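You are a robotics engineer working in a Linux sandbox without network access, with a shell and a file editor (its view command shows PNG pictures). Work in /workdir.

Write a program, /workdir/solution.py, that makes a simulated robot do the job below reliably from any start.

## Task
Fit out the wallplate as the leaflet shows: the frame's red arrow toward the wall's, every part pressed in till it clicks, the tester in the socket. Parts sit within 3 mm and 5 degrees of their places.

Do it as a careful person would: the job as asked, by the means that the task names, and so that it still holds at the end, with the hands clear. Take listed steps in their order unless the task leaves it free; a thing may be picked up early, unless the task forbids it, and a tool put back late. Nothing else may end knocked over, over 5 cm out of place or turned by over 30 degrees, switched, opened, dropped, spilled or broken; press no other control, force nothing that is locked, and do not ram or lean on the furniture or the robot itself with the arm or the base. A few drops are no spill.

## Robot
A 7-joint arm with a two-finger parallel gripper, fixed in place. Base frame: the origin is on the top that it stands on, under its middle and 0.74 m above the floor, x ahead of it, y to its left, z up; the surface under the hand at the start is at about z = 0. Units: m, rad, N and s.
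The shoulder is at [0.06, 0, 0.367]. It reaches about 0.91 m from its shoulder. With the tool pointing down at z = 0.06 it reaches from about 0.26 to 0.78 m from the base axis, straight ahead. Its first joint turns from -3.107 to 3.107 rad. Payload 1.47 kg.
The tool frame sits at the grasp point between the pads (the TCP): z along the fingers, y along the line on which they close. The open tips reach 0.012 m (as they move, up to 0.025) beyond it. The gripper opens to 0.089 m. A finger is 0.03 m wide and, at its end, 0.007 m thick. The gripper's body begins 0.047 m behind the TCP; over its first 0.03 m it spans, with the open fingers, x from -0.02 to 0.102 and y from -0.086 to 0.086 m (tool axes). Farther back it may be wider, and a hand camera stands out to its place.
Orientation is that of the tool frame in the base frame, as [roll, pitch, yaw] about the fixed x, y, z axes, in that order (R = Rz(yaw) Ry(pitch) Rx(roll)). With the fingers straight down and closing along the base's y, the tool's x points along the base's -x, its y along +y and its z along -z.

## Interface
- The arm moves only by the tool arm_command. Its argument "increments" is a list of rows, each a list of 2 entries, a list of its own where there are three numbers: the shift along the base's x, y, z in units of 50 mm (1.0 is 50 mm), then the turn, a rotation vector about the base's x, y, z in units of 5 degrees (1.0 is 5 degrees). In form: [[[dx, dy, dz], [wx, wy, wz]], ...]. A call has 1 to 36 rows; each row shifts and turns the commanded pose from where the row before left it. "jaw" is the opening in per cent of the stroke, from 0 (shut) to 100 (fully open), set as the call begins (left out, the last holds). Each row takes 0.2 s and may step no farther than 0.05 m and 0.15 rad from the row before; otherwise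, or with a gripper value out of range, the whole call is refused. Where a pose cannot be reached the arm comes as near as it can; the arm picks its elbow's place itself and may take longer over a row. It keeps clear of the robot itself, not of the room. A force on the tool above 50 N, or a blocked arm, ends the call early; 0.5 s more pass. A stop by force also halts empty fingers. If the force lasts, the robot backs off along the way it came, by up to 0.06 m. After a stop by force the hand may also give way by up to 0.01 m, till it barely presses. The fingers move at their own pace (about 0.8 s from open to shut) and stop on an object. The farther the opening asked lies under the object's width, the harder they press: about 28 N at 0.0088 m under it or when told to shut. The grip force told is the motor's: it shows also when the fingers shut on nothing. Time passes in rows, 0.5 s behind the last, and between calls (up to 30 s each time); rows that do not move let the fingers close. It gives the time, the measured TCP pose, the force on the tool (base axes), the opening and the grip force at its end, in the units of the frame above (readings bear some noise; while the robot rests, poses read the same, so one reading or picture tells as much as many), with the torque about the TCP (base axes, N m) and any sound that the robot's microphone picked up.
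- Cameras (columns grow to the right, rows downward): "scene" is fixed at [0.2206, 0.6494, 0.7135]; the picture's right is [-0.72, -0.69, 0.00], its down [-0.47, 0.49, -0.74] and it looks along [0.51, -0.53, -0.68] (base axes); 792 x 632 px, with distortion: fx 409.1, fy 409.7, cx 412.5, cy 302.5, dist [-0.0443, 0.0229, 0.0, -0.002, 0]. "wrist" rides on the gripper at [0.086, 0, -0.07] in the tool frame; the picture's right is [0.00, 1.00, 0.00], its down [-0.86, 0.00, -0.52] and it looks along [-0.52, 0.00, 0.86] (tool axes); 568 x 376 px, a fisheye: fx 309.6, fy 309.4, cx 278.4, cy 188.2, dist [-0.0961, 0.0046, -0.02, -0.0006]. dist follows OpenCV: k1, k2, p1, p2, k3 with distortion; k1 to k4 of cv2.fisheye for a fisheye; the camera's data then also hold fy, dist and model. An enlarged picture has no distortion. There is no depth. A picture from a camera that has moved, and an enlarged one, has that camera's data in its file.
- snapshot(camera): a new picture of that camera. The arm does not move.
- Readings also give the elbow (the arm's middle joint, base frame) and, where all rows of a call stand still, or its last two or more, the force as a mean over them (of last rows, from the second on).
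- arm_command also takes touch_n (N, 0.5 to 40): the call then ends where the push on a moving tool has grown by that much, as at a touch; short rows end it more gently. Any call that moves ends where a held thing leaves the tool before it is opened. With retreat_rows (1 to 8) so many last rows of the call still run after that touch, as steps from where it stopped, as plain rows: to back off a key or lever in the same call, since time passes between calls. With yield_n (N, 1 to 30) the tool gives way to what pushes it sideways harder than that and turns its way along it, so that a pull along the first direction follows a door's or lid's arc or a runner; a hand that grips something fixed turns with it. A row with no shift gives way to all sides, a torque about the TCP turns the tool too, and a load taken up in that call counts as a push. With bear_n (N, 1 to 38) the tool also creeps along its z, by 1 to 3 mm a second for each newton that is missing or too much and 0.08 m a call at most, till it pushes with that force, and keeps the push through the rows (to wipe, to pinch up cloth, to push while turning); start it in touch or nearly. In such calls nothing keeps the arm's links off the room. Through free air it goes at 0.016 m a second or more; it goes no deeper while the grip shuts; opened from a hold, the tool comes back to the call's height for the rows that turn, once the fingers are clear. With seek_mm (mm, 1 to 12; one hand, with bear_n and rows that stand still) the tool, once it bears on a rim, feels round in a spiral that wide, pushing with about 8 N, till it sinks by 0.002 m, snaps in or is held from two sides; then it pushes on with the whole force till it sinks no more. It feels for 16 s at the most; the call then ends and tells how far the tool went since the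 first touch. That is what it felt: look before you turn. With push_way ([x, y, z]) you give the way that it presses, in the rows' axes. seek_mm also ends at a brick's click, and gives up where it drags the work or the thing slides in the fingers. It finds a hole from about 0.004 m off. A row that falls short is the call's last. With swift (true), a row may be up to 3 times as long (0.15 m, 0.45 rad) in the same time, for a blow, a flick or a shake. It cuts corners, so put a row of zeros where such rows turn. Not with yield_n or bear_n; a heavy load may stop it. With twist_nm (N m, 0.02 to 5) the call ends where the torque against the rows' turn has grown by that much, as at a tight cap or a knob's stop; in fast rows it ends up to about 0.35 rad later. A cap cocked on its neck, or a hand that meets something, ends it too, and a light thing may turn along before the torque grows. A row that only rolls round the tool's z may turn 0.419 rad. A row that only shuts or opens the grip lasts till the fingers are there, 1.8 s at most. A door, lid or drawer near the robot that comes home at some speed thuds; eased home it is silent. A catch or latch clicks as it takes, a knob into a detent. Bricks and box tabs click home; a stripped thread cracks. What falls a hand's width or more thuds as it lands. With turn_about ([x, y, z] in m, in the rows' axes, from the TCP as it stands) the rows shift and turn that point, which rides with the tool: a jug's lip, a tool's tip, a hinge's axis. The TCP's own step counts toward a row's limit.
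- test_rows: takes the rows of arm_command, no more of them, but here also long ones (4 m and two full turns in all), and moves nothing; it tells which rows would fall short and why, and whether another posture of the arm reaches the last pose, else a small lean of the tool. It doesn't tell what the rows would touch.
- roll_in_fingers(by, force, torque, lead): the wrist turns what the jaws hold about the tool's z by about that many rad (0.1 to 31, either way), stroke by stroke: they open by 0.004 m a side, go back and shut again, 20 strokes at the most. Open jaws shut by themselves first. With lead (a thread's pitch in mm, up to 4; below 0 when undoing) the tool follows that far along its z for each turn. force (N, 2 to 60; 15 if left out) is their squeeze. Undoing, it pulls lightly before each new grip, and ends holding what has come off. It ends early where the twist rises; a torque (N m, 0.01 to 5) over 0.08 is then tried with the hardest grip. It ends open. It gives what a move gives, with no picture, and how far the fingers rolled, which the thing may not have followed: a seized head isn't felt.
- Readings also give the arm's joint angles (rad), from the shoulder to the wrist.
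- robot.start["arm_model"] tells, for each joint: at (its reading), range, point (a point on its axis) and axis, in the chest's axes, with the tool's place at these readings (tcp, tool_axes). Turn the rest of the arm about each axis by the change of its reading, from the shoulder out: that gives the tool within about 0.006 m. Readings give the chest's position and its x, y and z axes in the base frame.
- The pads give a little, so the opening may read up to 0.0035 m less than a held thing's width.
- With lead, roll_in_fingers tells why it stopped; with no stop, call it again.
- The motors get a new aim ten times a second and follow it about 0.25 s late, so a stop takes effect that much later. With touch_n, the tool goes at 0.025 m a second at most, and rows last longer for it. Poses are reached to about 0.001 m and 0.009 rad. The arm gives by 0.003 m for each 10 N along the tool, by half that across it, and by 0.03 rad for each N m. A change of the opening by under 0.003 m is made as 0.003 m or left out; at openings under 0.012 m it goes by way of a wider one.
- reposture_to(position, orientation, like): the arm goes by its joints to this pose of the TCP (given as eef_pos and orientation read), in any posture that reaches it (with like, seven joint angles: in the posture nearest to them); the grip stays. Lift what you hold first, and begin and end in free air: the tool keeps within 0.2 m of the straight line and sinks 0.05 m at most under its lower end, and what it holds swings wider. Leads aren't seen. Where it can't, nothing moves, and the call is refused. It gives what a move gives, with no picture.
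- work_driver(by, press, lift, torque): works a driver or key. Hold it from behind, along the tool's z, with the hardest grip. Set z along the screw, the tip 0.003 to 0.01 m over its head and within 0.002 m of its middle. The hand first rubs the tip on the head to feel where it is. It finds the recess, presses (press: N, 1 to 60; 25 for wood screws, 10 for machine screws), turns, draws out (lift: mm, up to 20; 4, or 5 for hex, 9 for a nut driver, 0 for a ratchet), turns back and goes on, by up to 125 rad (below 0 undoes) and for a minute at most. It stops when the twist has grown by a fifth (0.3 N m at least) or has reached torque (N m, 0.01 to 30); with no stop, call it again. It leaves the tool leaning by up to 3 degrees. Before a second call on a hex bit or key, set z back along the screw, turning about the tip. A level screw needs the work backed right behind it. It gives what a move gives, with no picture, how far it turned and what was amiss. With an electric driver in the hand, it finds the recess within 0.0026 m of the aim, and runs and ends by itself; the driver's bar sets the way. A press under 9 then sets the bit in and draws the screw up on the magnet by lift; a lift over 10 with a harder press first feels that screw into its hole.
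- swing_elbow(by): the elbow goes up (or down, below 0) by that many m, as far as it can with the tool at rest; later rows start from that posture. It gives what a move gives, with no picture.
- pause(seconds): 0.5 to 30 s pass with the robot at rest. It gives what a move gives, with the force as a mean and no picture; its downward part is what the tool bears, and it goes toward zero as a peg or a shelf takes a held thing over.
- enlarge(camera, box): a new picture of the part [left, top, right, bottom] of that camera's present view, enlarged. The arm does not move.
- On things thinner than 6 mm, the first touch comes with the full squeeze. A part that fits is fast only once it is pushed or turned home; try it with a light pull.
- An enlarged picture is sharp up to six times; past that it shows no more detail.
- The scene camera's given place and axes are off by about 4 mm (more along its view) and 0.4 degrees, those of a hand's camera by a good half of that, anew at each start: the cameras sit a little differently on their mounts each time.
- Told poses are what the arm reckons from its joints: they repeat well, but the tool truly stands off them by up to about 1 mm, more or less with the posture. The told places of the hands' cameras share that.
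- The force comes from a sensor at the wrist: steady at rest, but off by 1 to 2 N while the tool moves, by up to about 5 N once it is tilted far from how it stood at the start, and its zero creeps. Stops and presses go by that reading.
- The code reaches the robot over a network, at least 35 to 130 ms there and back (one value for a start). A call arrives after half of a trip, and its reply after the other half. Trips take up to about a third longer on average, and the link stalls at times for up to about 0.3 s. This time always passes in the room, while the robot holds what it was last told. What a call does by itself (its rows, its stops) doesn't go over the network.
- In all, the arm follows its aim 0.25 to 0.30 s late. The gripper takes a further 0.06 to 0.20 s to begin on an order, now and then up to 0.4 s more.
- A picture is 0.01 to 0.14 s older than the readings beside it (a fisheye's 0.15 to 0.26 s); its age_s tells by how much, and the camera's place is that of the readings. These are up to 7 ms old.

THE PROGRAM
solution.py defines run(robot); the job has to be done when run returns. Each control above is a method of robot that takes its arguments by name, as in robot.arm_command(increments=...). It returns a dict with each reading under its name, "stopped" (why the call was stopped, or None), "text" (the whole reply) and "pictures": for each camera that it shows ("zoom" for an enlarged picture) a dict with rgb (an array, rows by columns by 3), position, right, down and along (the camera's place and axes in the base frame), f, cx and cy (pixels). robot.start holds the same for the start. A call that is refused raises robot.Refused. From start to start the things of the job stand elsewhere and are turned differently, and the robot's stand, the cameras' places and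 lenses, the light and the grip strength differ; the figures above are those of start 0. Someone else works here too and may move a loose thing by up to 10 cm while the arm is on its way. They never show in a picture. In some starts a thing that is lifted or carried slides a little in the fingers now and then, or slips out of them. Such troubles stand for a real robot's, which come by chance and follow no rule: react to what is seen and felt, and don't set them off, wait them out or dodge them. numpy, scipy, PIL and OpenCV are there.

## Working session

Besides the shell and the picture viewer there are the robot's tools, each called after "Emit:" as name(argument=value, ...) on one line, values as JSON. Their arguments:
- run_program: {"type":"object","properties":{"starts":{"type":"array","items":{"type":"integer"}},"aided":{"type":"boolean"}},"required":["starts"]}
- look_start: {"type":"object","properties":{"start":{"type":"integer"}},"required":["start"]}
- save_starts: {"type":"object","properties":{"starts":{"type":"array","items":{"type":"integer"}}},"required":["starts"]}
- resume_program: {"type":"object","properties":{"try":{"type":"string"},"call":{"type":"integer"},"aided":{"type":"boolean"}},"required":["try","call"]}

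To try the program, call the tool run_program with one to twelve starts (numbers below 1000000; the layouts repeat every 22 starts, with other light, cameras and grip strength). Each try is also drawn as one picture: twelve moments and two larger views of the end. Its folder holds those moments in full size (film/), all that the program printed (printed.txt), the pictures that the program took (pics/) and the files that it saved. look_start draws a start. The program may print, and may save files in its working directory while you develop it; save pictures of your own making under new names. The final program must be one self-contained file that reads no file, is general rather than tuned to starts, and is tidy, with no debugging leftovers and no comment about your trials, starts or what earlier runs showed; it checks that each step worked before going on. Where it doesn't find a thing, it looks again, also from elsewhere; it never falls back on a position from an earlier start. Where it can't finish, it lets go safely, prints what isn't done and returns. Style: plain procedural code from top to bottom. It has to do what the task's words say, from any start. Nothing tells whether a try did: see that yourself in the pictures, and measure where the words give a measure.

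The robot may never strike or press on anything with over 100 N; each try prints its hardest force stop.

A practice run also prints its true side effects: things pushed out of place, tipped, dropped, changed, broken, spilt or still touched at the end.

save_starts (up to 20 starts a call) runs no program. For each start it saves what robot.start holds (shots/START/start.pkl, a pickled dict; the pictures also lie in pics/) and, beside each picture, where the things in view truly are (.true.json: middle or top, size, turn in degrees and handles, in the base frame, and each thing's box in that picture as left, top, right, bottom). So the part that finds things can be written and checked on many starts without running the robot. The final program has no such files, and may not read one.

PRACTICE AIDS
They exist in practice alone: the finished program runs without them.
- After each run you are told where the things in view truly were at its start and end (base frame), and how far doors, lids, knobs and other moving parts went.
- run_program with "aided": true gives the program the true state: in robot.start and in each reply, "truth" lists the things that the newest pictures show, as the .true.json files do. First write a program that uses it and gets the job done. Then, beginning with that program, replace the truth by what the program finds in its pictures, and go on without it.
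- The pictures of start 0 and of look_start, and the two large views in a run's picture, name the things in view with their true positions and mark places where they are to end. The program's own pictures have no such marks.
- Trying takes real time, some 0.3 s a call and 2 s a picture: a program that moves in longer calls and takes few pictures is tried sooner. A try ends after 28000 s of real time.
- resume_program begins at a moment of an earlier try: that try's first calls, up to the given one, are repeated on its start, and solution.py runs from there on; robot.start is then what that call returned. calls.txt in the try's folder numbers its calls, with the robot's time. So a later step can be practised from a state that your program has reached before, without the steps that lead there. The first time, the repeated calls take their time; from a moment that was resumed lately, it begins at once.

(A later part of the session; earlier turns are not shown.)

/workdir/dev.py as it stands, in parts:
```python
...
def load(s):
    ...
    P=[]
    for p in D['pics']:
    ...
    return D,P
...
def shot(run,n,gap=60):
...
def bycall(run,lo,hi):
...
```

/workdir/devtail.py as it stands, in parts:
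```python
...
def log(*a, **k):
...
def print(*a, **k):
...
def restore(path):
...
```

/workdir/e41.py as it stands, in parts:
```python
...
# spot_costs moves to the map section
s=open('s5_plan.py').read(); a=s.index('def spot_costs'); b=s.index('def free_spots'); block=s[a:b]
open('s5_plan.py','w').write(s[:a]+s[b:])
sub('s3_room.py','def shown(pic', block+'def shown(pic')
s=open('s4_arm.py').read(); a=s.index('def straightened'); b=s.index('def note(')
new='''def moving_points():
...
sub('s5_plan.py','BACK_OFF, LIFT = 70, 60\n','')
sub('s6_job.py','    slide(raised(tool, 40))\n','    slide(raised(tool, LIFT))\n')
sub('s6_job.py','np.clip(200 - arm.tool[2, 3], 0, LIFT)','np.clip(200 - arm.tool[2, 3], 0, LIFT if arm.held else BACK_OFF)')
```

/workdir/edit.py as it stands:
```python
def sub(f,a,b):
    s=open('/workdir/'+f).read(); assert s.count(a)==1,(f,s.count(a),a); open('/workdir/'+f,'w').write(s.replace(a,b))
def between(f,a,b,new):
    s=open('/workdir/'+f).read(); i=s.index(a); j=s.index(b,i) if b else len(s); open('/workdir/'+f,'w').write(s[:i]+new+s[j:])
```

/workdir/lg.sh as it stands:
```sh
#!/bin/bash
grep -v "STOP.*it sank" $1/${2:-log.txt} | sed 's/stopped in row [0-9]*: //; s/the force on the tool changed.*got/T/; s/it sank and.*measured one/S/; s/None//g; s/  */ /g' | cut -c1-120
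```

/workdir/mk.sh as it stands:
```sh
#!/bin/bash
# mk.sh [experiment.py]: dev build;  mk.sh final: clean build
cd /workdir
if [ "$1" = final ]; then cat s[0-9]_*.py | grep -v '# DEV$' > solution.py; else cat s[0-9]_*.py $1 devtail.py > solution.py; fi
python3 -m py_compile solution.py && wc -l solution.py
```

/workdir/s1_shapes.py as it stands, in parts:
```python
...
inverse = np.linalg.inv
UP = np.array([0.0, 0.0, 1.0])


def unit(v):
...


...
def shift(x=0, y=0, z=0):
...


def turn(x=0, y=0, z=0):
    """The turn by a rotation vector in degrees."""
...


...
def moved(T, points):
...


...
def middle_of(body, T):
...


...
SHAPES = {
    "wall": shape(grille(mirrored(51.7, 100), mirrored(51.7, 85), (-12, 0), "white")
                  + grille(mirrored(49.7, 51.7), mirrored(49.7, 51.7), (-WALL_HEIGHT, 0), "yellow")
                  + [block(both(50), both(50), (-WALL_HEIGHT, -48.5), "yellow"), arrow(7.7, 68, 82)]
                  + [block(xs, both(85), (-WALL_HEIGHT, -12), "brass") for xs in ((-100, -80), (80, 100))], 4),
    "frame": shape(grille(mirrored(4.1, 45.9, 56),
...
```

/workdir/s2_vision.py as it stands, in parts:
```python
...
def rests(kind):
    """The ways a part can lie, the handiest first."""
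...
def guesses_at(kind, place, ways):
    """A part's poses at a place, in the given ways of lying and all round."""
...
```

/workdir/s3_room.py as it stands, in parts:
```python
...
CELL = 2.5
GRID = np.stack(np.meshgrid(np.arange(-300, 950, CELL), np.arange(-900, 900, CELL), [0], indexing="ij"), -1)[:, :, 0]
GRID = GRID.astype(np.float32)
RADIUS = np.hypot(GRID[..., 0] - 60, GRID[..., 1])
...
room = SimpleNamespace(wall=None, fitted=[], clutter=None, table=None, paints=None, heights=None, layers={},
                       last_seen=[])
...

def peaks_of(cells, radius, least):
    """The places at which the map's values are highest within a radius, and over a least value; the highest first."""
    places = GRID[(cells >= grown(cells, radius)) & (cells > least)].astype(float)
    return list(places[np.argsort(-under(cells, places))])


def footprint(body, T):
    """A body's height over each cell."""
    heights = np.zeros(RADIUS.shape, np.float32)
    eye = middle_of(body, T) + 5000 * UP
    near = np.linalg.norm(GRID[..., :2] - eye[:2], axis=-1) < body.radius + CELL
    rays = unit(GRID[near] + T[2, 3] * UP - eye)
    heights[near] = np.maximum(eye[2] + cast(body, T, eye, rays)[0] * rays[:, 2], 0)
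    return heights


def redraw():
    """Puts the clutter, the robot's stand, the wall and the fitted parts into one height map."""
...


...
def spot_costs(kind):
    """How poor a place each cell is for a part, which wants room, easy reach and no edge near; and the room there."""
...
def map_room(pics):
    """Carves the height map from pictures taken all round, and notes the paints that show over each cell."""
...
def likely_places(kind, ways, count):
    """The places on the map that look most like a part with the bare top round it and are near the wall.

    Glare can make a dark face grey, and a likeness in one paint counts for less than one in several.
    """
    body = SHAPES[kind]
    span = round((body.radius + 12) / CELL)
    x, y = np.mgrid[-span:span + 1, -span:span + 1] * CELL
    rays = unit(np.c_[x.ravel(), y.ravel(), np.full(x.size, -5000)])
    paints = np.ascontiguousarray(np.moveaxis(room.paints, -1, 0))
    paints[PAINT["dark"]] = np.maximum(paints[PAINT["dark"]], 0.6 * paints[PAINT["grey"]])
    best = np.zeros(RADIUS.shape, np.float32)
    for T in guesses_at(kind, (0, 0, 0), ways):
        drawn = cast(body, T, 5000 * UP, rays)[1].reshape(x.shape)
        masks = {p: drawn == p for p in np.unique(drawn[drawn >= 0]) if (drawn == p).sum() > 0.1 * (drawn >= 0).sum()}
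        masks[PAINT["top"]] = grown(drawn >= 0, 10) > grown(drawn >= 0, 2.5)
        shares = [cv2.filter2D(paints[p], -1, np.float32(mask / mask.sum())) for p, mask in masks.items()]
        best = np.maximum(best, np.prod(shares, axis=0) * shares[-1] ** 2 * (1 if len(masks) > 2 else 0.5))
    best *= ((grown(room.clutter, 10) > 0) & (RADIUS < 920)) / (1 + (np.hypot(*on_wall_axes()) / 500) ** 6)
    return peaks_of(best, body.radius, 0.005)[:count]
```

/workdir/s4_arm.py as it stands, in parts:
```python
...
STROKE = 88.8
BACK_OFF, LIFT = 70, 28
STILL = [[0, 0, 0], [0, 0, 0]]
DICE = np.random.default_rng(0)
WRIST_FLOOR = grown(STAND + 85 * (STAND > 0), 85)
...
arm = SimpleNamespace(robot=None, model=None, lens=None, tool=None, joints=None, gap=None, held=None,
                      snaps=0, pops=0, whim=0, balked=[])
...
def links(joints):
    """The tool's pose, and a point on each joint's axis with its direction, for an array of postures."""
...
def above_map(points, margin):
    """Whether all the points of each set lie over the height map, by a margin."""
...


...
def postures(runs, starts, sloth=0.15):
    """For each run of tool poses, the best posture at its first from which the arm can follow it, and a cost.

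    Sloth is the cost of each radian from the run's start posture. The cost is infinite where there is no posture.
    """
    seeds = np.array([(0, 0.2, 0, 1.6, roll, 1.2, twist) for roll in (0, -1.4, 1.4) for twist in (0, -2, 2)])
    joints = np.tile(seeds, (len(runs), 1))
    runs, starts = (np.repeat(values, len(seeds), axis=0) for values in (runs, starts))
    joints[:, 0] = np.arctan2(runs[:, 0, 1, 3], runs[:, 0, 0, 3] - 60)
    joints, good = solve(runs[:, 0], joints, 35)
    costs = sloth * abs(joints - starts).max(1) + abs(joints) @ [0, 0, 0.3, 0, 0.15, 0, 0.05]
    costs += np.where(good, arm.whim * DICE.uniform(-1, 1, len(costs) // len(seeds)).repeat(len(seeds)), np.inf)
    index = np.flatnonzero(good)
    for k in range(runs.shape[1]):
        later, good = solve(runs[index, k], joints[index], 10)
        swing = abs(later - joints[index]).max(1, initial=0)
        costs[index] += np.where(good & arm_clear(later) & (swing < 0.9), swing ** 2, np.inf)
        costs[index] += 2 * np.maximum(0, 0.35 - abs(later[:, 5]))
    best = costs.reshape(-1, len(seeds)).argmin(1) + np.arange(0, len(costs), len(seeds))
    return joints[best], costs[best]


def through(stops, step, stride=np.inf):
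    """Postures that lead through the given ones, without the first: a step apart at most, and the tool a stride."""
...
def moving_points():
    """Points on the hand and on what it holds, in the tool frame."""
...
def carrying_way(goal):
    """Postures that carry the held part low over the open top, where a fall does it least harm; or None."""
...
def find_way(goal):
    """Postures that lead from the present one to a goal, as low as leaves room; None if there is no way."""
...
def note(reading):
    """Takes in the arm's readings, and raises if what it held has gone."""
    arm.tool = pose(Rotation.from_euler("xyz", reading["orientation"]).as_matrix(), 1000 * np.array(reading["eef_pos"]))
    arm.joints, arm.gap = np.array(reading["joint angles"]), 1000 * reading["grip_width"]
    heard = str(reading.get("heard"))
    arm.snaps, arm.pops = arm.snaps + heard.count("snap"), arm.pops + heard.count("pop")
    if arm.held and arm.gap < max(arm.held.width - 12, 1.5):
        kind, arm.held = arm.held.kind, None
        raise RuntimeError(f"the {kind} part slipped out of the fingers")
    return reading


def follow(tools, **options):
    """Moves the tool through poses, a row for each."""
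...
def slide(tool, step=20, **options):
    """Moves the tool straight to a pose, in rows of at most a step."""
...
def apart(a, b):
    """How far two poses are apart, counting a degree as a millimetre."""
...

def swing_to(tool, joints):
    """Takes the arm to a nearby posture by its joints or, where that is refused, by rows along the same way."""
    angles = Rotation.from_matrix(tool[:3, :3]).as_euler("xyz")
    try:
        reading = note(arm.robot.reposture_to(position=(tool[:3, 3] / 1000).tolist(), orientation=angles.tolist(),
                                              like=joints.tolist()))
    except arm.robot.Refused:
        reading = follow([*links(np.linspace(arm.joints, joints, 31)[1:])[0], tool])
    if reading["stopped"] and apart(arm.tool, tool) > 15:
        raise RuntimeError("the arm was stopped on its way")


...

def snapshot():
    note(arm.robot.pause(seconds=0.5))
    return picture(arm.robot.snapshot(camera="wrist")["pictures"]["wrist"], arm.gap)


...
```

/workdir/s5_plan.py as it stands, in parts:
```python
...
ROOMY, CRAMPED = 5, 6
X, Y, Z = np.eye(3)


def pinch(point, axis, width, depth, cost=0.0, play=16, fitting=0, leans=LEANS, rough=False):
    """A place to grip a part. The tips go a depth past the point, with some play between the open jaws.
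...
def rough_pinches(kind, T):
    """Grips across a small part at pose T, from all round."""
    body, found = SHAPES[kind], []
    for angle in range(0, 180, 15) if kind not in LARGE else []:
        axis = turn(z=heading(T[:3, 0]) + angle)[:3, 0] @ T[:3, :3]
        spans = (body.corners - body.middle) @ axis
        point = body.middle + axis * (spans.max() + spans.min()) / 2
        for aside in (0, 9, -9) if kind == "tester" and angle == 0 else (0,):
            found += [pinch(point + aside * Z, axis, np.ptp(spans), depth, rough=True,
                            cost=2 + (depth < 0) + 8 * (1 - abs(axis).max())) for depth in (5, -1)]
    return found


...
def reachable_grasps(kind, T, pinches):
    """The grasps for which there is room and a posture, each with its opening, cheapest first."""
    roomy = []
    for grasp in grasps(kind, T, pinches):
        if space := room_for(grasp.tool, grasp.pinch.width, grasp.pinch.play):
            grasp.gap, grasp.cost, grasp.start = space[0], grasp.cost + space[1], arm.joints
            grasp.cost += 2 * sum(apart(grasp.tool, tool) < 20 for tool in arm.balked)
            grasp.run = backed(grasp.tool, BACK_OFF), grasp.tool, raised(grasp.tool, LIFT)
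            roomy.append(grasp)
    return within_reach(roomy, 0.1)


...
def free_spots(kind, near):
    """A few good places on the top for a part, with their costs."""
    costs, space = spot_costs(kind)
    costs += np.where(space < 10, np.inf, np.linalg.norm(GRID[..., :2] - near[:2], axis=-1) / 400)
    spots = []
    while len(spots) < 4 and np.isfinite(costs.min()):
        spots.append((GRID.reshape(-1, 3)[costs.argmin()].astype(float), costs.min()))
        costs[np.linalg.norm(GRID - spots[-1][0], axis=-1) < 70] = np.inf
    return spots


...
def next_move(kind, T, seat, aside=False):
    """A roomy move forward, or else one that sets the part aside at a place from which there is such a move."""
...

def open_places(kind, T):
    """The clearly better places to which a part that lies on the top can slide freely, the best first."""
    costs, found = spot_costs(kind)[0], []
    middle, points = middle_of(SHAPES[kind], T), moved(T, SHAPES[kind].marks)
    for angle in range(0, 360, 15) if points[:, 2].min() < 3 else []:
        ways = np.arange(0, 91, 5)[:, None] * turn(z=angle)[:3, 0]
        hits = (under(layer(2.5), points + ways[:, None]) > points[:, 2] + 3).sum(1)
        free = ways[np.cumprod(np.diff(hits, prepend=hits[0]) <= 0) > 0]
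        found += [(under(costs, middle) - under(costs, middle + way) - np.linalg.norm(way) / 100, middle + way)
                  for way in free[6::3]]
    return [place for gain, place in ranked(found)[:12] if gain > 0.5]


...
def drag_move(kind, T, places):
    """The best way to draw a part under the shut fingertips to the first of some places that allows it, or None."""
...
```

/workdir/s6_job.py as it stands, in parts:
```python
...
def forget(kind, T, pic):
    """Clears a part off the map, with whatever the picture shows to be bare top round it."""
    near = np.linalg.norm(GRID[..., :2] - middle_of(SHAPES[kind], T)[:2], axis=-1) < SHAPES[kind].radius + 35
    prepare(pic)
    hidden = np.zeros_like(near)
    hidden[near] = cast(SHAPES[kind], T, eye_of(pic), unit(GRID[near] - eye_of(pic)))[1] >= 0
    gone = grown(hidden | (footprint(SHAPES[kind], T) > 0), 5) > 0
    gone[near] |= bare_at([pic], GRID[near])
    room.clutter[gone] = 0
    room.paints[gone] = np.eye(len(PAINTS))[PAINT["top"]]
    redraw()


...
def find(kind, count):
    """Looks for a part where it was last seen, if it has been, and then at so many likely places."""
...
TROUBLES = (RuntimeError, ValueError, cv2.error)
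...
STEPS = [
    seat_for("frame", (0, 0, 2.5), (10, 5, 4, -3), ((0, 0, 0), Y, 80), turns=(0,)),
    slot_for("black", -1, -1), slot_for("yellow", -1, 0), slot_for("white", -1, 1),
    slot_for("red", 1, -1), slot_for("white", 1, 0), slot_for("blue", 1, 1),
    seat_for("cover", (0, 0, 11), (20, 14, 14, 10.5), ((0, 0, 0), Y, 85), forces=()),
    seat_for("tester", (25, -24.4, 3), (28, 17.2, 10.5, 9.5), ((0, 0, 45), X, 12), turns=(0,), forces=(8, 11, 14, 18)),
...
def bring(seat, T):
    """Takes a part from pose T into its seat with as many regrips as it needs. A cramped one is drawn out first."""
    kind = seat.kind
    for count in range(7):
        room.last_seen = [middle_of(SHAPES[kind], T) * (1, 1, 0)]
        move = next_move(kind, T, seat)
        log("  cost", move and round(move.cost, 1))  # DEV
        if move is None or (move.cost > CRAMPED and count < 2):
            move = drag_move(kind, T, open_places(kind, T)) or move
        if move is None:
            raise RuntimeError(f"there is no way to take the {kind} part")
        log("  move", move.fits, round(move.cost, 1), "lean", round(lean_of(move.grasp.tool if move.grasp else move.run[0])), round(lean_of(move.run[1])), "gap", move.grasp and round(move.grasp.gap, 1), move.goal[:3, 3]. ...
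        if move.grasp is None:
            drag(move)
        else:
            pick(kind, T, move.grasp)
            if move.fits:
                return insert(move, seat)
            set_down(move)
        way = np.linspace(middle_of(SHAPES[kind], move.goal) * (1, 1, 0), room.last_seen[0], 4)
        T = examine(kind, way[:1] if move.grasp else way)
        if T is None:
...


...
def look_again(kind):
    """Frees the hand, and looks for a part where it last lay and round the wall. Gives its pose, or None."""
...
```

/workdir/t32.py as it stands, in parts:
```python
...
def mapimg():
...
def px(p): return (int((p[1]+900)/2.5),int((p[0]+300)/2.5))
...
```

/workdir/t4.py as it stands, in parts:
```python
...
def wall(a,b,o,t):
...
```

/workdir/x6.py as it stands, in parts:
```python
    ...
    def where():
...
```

```bash
cd /workdir && cat > e42.py <<'EOF'
from edit import sub, between
sub('s5_plan.py','X, Y, Z = np.eye(3)\n','')
sub('s1_shapes.py','UP = np.array([0.0, 0.0, 1.0])\n','X, Y, Z = np.eye(3)\nUP = Z\n')
s=open('s4_arm.py').read(); a=s.index('def swing_to'); b=s.index('def snapshot')
new='''def unfold():
    """Draws the hand out and up if there is room, since a tightly folded arm may be unable to go any other way."""
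    tool = shift(*60 * unit((arm.tool[:3, 3] - 60 * X) * (1, 1, 0)) + 30 * UP) @ arm.tool
    if arm.joints[3] > FOLDED and above_map(moved(np.linspace(arm.tool, tool, 5)[1:], moving_points()), 5).all():
        slide(tool)


def swing_to(tool, joints):
    """Takes the arm to a nearby posture by its joints or, where that is refused, by rows. Tells if it got there."""
    angles = Rotation.from_matrix(tool[:3, :3]).as_euler("xyz")
    try:
        reading = note(arm.robot.reposture_to(position=(tool[:3, 3] / 1000).tolist(), orientation=angles.tolist(),
                                              like=joints.tolist()))
    except arm.robot.Refused:
        reading = follow([*links(np.linspace(arm.joints, joints, 31)[1:])[0], tool])
    if apart(arm.tool, tool) < 15:
        return abs(arm.joints - joints).max() < 0.5
    unfold()
    if reading["stopped"]:
        raise RuntimeError("the arm was stopped on its way")
    return False


def travel(tool, goal):
    """Takes the arm to a tool pose in a posture, round whatever is in the way. Plans anew if the arm strays.

    A part is carried in short strides, which gather little speed.
    """
    for _ in range(4):
        stops = (arm.held and carrying_way(goal)) or find_way(goal)
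        if stops is None:
            raise RuntimeError("there is no clear way for the arm")
        steps = through(stops, 0.8, 60 if arm.held else np.inf)
        for joints, target in zip(steps, [*links(steps)[0][:-1], tool]):
            if not swing_to(target, joints):
                log("  strayed", (arm.joints - joints).round(1))  # DEV
                break
        if apart(arm.tool, tool) < 8:
            return
    raise RuntimeError("the arm fell short of its aim")


'''
open('s4_arm.py','w').write(s[:a]+new+s[b:])
sub('s4_arm.py','BACK_OFF, LIFT = 70, 28\n','BACK_OFF, LIFT = 70, 28\nFOLDED = 2.75\n')
sub('s4_arm.py','        costs[index] += 2 * np.maximum(0, 0.35 - abs(later[:, 5]))\n','        costs[index] += 2 * np.maximum(0, 0.35 - abs(later[:, 5])) + 2 * np.maximum(0, later[:, 3] - FOLDED)\n')
sub('s4_arm.py','''        kind, arm.held = arm.held.kind, None
        raise RuntimeError(f"the {kind} part slipped out of the fingers")''','''        held, arm.held = arm.held, None
        room.last_seen.append(middle_of(SHAPES[held.kind], arm.tool @ held.pose) * (1, 1, 0))
        log("  fell from", middle_of(SHAPES[held.kind], arm.tool @ held.pose).round())  # DEV
        raise RuntimeError(f"the {held.kind} part slipped out of the fingers")''')
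sub('s4_arm.py','''    """Takes in the arm's readings, and raises if what it held has gone."""''','''    """Takes in the arm's readings. If what it held has gone, notes where, and raises."""''')
sub('s5_plan.py','''    """A few good places on the top for a part, with their costs."""
    costs, space = spot_costs(kind)
    costs += np.where(space < 10, np.inf, np.linalg.norm(GRID[..., :2] - near[:2], axis=-1) / 400)
''','''    """A few good places on the top for a part on its way from a point to the wall, with their costs."""
    costs, space = spot_costs(kind)
    way = distances_to(near) + distances_to(room.wall[:3, 3])
    costs += np.where(space < 10, np.inf, np.maximum(0, way - 300) / 400)
''')
sub('s5_plan.py','costs[np.linalg.norm(GRID - spots[-1][0], axis=-1) < 70]','costs[distances_to(spots[-1][0]) < 70]')
sub('s3_room.py','def peaks_of(','''def distances_to(point):
    """Each cell's distance from the place under a point."""
    return np.hypot(GRID[..., 0] - point[0], GRID[..., 1] - point[1])


def peaks_of(''')
sub('s3_room.py','near = np.linalg.norm(GRID[..., :2] - eye[:2], axis=-1) < body.radius + CELL','near = distances_to(eye) < body.radius + CELL')
sub('s6_job.py','near = np.linalg.norm(GRID[..., :2] - middle_of(SHAPES[kind], T)[:2], axis=-1) < SHAPES[kind].radius + 35','near = distances_to(middle_of(SHAPES[kind], T)) < SHAPES[kind].radius + 35')
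sub('s3_room.py','''    Glare can make a dark face grey, and a likeness in one paint counts for less than one in several.
''','''    Glare can make a dark face grey, and a likeness in one paint counts for less than one in several.
    Near where the part was last seen, a likeness in several counts even with no bare top round it.
''')
sub('s3_room.py','''    best = np.zeros(RADIUS.shape, np.float32)
    for T in guesses_at(kind, (0, 0, 0), ways):''','''    best = np.zeros(RADIUS.shape, np.float32)
    near = np.max([best] + [np.exp(-(distances_to(place) / 120) ** 2) for place in room.last_seen], axis=0)
    for T in guesses_at(kind, (0, 0, 0), ways):''')
sub('s3_room.py','''        shares = [cv2.filter2D(paints[p], -1, np.float32(mask / mask.sum())) for p, mask in masks.items()]
        best = np.maximum(best, np.prod(shares, axis=0) * shares[-1] ** 2 * (1 if len(masks) > 2 else 0.5))
''','''        *shares, ring = [cv2.filter2D(paints[p], -1, np.float32(mask / mask.sum())) for p, mask in masks.items()]
        best = np.maximum(best, np.prod(shares, axis=0) * (ring ** 3 + near / 2 if len(shares) > 1 else ring ** 3 / 2))
''')
sub('s5_plan.py','''    """Grips across a small part at pose T, from all round."""
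    body, found = SHAPES[kind], []
''','''    """Grips across a small part at pose T, from all round: deep ones, and ones by no more than its top."""
    body, found = SHAPES[kind], []
    depths = 5, -1, 7 - ((body.corners - body.middle) @ T[2, :3]).max()
''')
sub('s5_plan.py','''                            cost=2 + (depth < 0) + 8 * (1 - abs(axis).max())) for depth in (5, -1)]''',
'''                            cost=cost + 8 * (1 - abs(axis).max())) for depth, cost in zip(depths, (2, 3, 5))]''')
EOF
python3 e42.py && grep -n "UP\b" s1_shapes.py | head -3 && cat > t35.py <<'EOF'
from t32 import *
run='038_start122';restore(f'runs/{run}/state4.pkl')
names=[n for n in bycall(run,671,712) if 'wrist' in n];print(names)
map_room([shot(run,n,88.8) for n in names])
room.last_seen=[np.array([-10,-518,0.]),np.array([150,-400,0.])]
print([p[:2].tolist() for p in likely_places('red',rests('red'),6)])
T=shift(183.5,-350.8,11.9)@turn(62,-72,-78)
forget('red',T,shot(run,'2205_zoom',88.8))
i,j=px((190,-352))[::-1];print(room.clutter[i-24:i+25:2,j-24:j+25:2].astype(int))
arm.joints=np.array([-1.2,0,0,1.4,0,1.4,0]);arm.gap=60
t=time.time();mv=next_move('red',T,STEPS[4]);print(time.time()-t,mv and (mv.cost,mv.grasp.gap,mv.grasp.pinch.depth,mv.grasp.tool.round(2)))
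for cap in (14,12,10):
    near=distances_to(middle_of(SHAPES['red'],T))<60;room.clutter[near]=np.minimum(room.clutter[near],cap);redraw()
    t=time.time();mv=next_move('red',T,STEPS[4]);print(cap,time.time()-t,mv and (mv.cost,mv.grasp.gap,mv.grasp.pinch.depth,mv.grasp.tool.round(2)[:3]))
EOF
python3 t35.py
```

```text
22:UP = Z
['728_wrist', '732_wrist', '736_wrist', '740_wrist', '743_wrist', '746_wrist', '749_wrist', '752_wrist']
[[532.5, -50.0], [190.0, -352.5], [327.5, -140.0], [115.0, -335.0], [122.5, -292.5], [222.5, -387.5]]
[[ 0  0  0 16 21 26 32 40 32  0  0  0  0  0  0  0  0  0  0  0  0  0  0 50 50]
 [ 0  0  0 21 21 26 32 40  0  0  0  0  0  0  0  0  0  0  0  0  0  0  0 50 65]
 [ 0  0  0 21 21 26 32 40  0  0  0  0  0  0  0  0  0  0  0  0  0  0  0 21 65]
 [ 0  0  0 21 21 26 32 40  0  0  0  0  0  0  0  0  0  0  0  0  0  0  0 21 26]
 [ 0  0  0 21 26 32 32 32  0  0  0  0  0  0  0  0  0  0  0  0  0  0  0 21 26]
 [ 0  0  0 21 26 32 32 40  0  0  0  0  0  0  0  0  0  0  0  0  0  0  0 21 26]
 [ 0  0 12 21 26 32 40 40 21  0  0  0  0  0  0  0  0  0  0  0  0  0  0 21 26]
 [ 0  0 16 21 26 32  0  0  0 26 21 21 16 16  0  0  0  0  0  0  0  0  0 21 26]
 [ 0  0 16 21 26  0  0  0  0  0  0  0  0  0  0  0 26 21 21 21 21 21 21 21 32]
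 [ 0  0 21 21 26  0  0  0  0  0  0  0  0  0  0  0  0  0  0  0 21 21 32 26 32]
 [ 0  0 21 26 26  0  0  0  0  0  0  0  0  0  0  0  0  0  0  0  0  0 32 40 32]
 [ 0  0 16 26 26  0  0  0  0  0  0  0  0  0  0  0  0  0  0  0  0  0 50 50 50]
 [ 0  0 21 26 26  0  0  0  0  0  0  0  0  0  0  0  0  0  0  0  0  0 21 50 50]
 [ 0  0 21 26 26  0  0  0  0  0  0  0  0  0  0  0  0  0  0  0  0  0 21 26 50]
 [ 0 12 21 26 32  0  0  0  0  0  0  0  0  0  0  0  0  0  0  0  0  0 21 26 50]
 [ 0 16 21 26 32  0  0  0  0  0  0  0  0  0  0  0  0  0  0  0  0  0 21 26 32]
 [ 0 16 21 26 32 40  0  0  0  0  0  0  0  0  0  0  0  0  0  0  0  0 21 26 32]
 [ 0 16 21 26 32 40 40 40 32 32 26 26  0  0  0  0  0  0  0  0  0 16 21 26 32]
 [ 0 16 21 26 32 40 40 40 50 50 50 40 40 40 32 32 26 21 21 21 21 21 26 26 40]
 [ 0  0 21 21 26 26 32 32 32 32 40 40 40 40 40 40 40 32 26 26 32 40 32 32 40]
 [ 0  0  0  0  0  0  0  0  0  0 21 21 21 26 26 32 32 32 32 32 32 40 40 40 40]
 [ 0  0  0  0  0  0  0  0  0  0  0  0  0  0  0  0  0  0  0  0 26 26 26 32 32]
 [ 0  0  0  0  0  0  0  0  0  0  0  0  0  0  0  0  0  0  0  0  0  0  0  0  0]
 [ 0  0  0  0  0  0  0  0  0  0  0  0  0  0  0  0  0  0  0  0  0  0  0  0  0]
 [ 0  0  0  0  0  0  0  0  0  0  0  0  0  0  0  0  0  0  0  0  0  0  0  0  0]]
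1.616180419921875 None
14 2.4424800872802734 (np.float64(7.12673264516725), np.float64(53.933227362602885), 5, array([[   0.99,   -0.15,    0.  ,  190.15],
       [  -0.15,   -0.99,    0.  , -351.82],
       [   0.  ,   -0.  ,   -1.  ,   29.44]]))
12 2.5698721408843994 (np.float64(5.927267473544502), 53.9, 5, array([[  -0.86,    0.15,   -0.49,  187.4 ],
       [   0.13,    0.99,    0.08, -351.44],
       [   0.5 ,    0.  ,   -0.87,   30.11]]))
10 0.5364642143249512 (np.float64(4.357662894743218), 53.9, 5, array([[   0.95,   -0.15,   -0.26,  184.91],
       [  -0.15,   -0.99,    0.04, -351.06],
       [  -0.26,   -0.  ,   -0.97,   30.08]]))
```

```bash
cd /workdir && cat > e43.py <<'EOF'
from edit import sub, between
sub('s5_plan.py','def open_places(','''def hemmed_move(kind, T, seat):
    """A move that takes a part by its top where the map, which overrates low things close round it, shows no room."""
    body, clutter = SHAPES[kind], room.clutter
    near = distances_to(middle_of(body, T)) < body.radius + 30
    room.clutter = np.where(near, np.float32(moved(T, body.corners)[:, 2].max() - 10), clutter)
    redraw()
    move = next_move(kind, T, seat, aside=True)
    room.clutter = clutter
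    redraw()
    return move


def open_places(''')
sub('s5_plan.py','''sum(apart(grasp.tool, tool) < 20 for tool in arm.balked)''','''sum(apart(grasp.tool, tool) < 20 and grasp.tool[2, 3] < tool[2, 3] + 4
                                  for tool in arm.balked)''')
sub('s6_job.py','''            move = drag_move(kind, T, open_places(kind, T)) or move
''','''            move = drag_move(kind, T, open_places(kind, T)) or move or hemmed_move(kind, T, seat)
''')
EOF
python3 e43.py && sed -i '/^for cap/,$d' t35.py && sed -i 's/;print(room.clutter.*//' t35.py && cat >> t35.py <<'EOF'
for k in range(3):
    t=time.time();mv=hemmed_move('red',T,STEPS[4]);print(time.time()-t,mv and (mv.cost,mv.grasp.gap,mv.grasp.pinch.depth,mv.grasp.tool.round(2)[:3]));arm.balked.append(mv.grasp.tool)
EOF
python3 t35.py; python3 t33.py 1; cat > x17.py <<'EOF'


def experiment(robot):
    restore('/workdir/runs/038_start122/state4.pkl'); note(robot.pause(seconds=0.5))
    room.last_seen = [np.array([-10, -518, 0.]), middle_of(SHAPES["red"], arm.tool) * (1, 1, 0)]
    seat = STEPS[4]; arm.whim = 0
    for attempt in range(4):
        try:
            T = look_again("red")
            bring(seat, find("red", 8) if T is None else T); break
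        except TROUBLES as t: print(t)
    print("snaps", arm.snaps)
EOF
./mk.sh x17.py
```

```text
['728_wrist', '732_wrist', '736_wrist', '740_wrist', '743_wrist', '746_wrist', '749_wrist', '752_wrist']
[[532.5, -50.0], [190.0, -352.5], [327.5, -140.0], [115.0, -335.0], [122.5, -292.5], [222.5, -387.5]]
1.4919428825378418 None
2.3350932598114014 (np.float64(7.37020135133733), np.float64(62.933227362602885), np.float64(-6.001184410199684), array([[   0.99,   -0.15,    0.  ,  190.15],
       [  -0.15,   -0.99,    0.  , -351.82],
       [   0.  ,   -0.  ,   -1.  ,   40.44]]))
2.4207425117492676 (np.float64(7.465864871843365), np.float64(62.933227362602885), np.float64(-6.001184410199684), array([[  -0.99,    0.15,    0.  ,  190.15],
       [   0.15,    0.99,    0.  , -351.82],
       [   0.  ,    0.  ,   -1.  ,   40.44]]))
2.2268927097320557 (np.float64(7.497356204369328), np.float64(57.754130294369574), np.float64(-6.001184410199684), array([[   0.11,   -0.99,    0.  ,  190.03],
       [  -0.99,   -0.11,    0.  , -351.83],
       [   0.  ,   -0.  ,   -1.  ,   41.08]]))
fits False 123 fallback 0 time [0.1 0.2 0.5]
 new [ 9.5 34.4 42.2  1.4  1.2] old [ 8.  65.4 92.5  1.6  7.5]
fits True 108 fallback 0 time [0.1 0.2 0.2]
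 new [11.6 57.3 90.4  2.8  1.5] old [  9.5 104.4 158.9   3.3   7.5]
038_start114 1 False False 0.2 [ 11.  94. 117.   0.  12.] [  8.  65. 110.   0.   5.]
038_start114 2 False False 0.2 [ 10.  92. 118.   0.  11.] [  8.  86. 180.   1.  10.]
038_start114 3 False False 0.2 [ 11. 104. 146.   0.  13.] [  7.  72. 110.   0.   5.]
038_start114 8 True False 0.1 [ 14.  58. 156.   3.   2.] [  7. 138. 238.   4.  12.]
1899 solution.py
```

```bash
cd /workdir && cat > t36.py <<'EOF'
from t32 import *
R=pickle.load(open('tmp/carry.pkl','rb'))
restore('runs/038_start114/state1.pkl');im=mapimg()
for r in R:
    if r[0]=='038_start114' and r[1] in (1,3) and r[5][1]>80: print(r[7][:,:3,3].round().astype(int).tolist());cv2.polylines(im,[np.array([px(p) for p in r[7][:,:3,3]])],False,(255,255,255),1)
cv2.imwrite('tmp/a.png',im[150:,200:])
print('all spots',sorted({tuple(r[7][-1,:2,3].round(-1).astype(int).tolist()) for r in R if r[0]=='038_start114' and not r[2]}))
EOF
python3 t36.py
```

```text
[[448, -186, 40], [448, -186, 129], [442, -195, 134], [436, -203, 138], [430, -211, 141], [424, -219, 142], [418, -227, 142], [412, -235, 142], [405, -242, 139], [405, -242, 50]]
[[446, -158, 40], [446, -158, 129], [441, -167, 144], [436, -176, 170], [431, -184, 173], [426, -193, 174], [421, -200, 168], [416, -208, 143], [410, -215, 140], [410, -215, 50]]
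all spots [(400, -240), (410, -210), (440, -160), (450, -190), (450, -160), (450, -150), (460, -70), (500, 400), (520, 410)]
```

View /workdir/tmp/a.png

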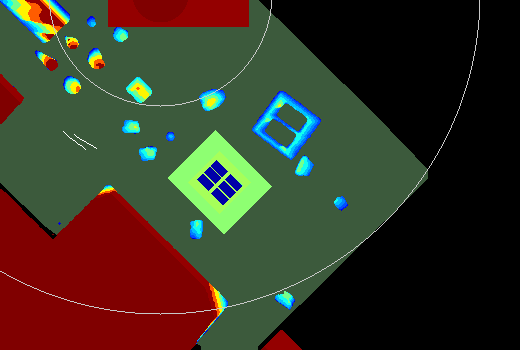

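Emit:
resume_program(try="038_start122", call=670)

```text
start 122: the program ran to its end; ended at 1514 s after 335 calls; force stops 0; side effects: none; picture: runs/041_start122/film.png
truly, at the start (base frame, m): grey support frame middle [0.573, -0.289, 0.006], turned -151.0 degrees; white switch module middle [0.469, -0.107, 0.011], turned -14.0 degrees; white switch module middle [0.283, -0.081, 0.011], turned -111.0 degrees; blue dimmer module middle [0.389, -0.162, 0.012], turned -38.0 degrees; yellow bell push module middle [0.686, -0.444, 0.011], turned 116.0 degrees; black aerial module middle [0.558, -0.038, 0.012], turned 77.0 degrees; red socket module middle [0.372, -0.398, 0.011], turned 147.0 degrees; white cover plate middle [0.17, -0.338, 0.006], turned 173.0 degrees; white dimmer knob middle [0.326, -0.14, 0.008], turned 144.0 degrees; orange socket tester middle [0.037, -0.184, 0.011], turned 1.0 degrees; leaflet middle [0.418, -0.55, 0.133], turned -178.0 degrees; blue adaptor middle [-0.05, -0.36, 0.021], turned -180.0 degrees; pressure gauge middle [-0.04, -0.275, 0.023], turned -180.0 degrees; long brown pipe middle [-0.125, -0.36, 0.043], turned -180.0 degrees
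truly, at the end (base frame, m): grey support frame middle [0.38, -0.27, 0.049], turned 180.0 degrees; white switch module middle [0.405, -0.294, 0.048], turned 0.0 degrees; white switch module middle [0.449, -0.037, 0.011], turned -92.0 degrees; blue dimmer module middle [0.389, -0.162, 0.012], turned -38.0 degrees; yellow bell push module middle [0.405, -0.27, 0.049], turned 0.0 degrees; black aerial module middle [0.405, -0.246, 0.053], turned 0.0 degrees; red socket module middle [0.355, -0.246, 0.048], turned 180.0 degrees; white cover plate middle [0.166, -0.34, 0.006], turned 172.0 degrees; white dimmer knob middle [0.326, -0.14, 0.008], turned 144.0 degrees; orange socket tester middle [0.037, -0.184, 0.011], turned 1.0 degrees; leaflet middle [0.418, -0.55, 0.133], turned -178.0 degrees; pressure gauge middle [-0.04, -0.275, 0.023], turned -180.0 degrees; white test cap middle [-0.055, -0.185, 0.013], turned -180.0 degrees; blue adaptor middle [-0.05, -0.36, 0.021], turned -180.0 degrees
the fingers did not close on the red part as they should @ 201
snaps 5 @ 335
END call 335 t 1514 cpu 71 @ 335
```

```bash
cd /workdir
./lg.sh runs/041_start122 | grep -v "push\|margin" | cut -c1-130
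```

```text
 REFUSED 4 reposture_to it found no way ther [-1.52 -0.68 0.02 2.56 0.02 1.26 -0.02] [-1.49 -0.67 -0. 2.56 0. 1.26 -0. ]
 survey 8
 identify red white 0.0 [ -30.7 -486.1 23.2] [-70. 60. 79.] 1
 identify red yellow 0.0 [ 77.7 -250.7 23.2] [-97. 34. 111.] 1
 strange [0.209]
 identify red blue 0.22 [ 395.3 -157.6 -0.7] [162. -61. 2.] 4
 identify red yellow 0.0 [ -12.9 -497.6 23.2] [ 38. 76. -43.] 1
 identify red yellow 0.0 [ 83.3 -249.5 23.2] [-36. 77. 41.] 1
 identify red white 0.0 [ 115.4 -376.5 23.2] [-38. 76. 43.] 1
 identify red white 0.0 [ 211. -350.8 23.2] [-11. 82. 12.] 1
 identify red white 0.16 [ 192.4 -375.3 8.5] [130. 125. 0.] 1
 identify red white 0.0 [ -40.4 -278.4 23.2] [-63. 64. 72.] 1
 identify red yellow 0.0 [-177.7 -94.9 23.2] [ 39. 76. -45.] 1
 identify red white 0.0 [-133.4 -507.6 23.2] [ 106. 22. -121.] 1
 identify red white 0.0 [-129.9 -671.2 8.5] [162. 79. 0.] 1
 strange []
 strange []
 strange []
 strange [0.329]
 identify red red 0.71 [ 181.4 -359.6 18.9] [ 47. -78. -65.] 4
 cost 9.1
 move False 9.1 lean 17 20 gap 62.2 [ 30. -453. 12.]
 last 0.98 [ 1.4 -0.4 -0. ]
the fingers did not close on the red part as they should
 REFUSED 204 reposture_to it found no way ther [-0.97 0.06 -0.06 2.4 -0.38 0.84 -0.37] [-1.49 -0.67 -0. 2.56 0. 1.26 -0.
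 REFUSED 211 reposture_to it found no way ther [-1.12 -0.72 0.33 2.55 0.23 1.28 -0.23] [-0.52 -0.7 0.17 2.56 0.11 1.27 -
 survey 8
 identify red red 0.88 [ 184.6 -341.8 11.9] [ 59. -76. -82.] 1
 cost 
 move False 7.4 lean 0 0 gap 62.9 [ 25. -453. 12.]
 last 0.98 [ 0.5 0.2 -0. ]
 picked 46.8 of 46.9 [ 0.4 -0.1 -0.3] bias [-0. 0.1 0.5] [-0.3 -0.3 -0. ] 0.92
 set [-0.4 0.3 0.2]
 identify red red 0.85 [ 24.5 -453.1 11.9] [ 0. -122. -132.] 1
 cost 4.5
 move False 4.5 lean 30 55 gap 62.9 [ -15. -518. 22.]
 last 0.93 [ 0.1 0.6 -0. ]
 picked 46.8 of 46.9 [ 0.6 0.2 -0.7] bias [0.1 0.2 0.3] [ 0. -1. 0.2] 0.77
 hold 0.77 [ 1.2 0. -0.1] [0. 0.6 0. ]
 set [-0.1 -0.5 1.8]
 identify red red 0.77 [ -15.4 -517.8 22. ] [ -0. -0. 120.] 1
 cost 1.0
 move True 1.0 lean 0 0 gap 58 [ 355. -246. 55.]
 last 1.0 [0.9 0.3 0. ]
 picked 42.0 of 42 [-0.1 -0.3 0. ] bias [ 0.4 -0.1 -0.2] [-0.1 -0.8 0.5] 0.97
 hold 0.99 [-0.2 -0. 0.4] [0. 0.2 0. ]
 touch [-0.4 -0.1 20.2]
 seek [-0.3 -0. 1. ]
 eased [ 0. -0.3 -0. ]
snaps 5
END call 335 t 1514 cpu 71
```

```bash
cd /workdir && ./mk.sh && mkdir -p bak42 && cp s[0-9]_*.py bak42/
```

```text
1887 solution.py
```

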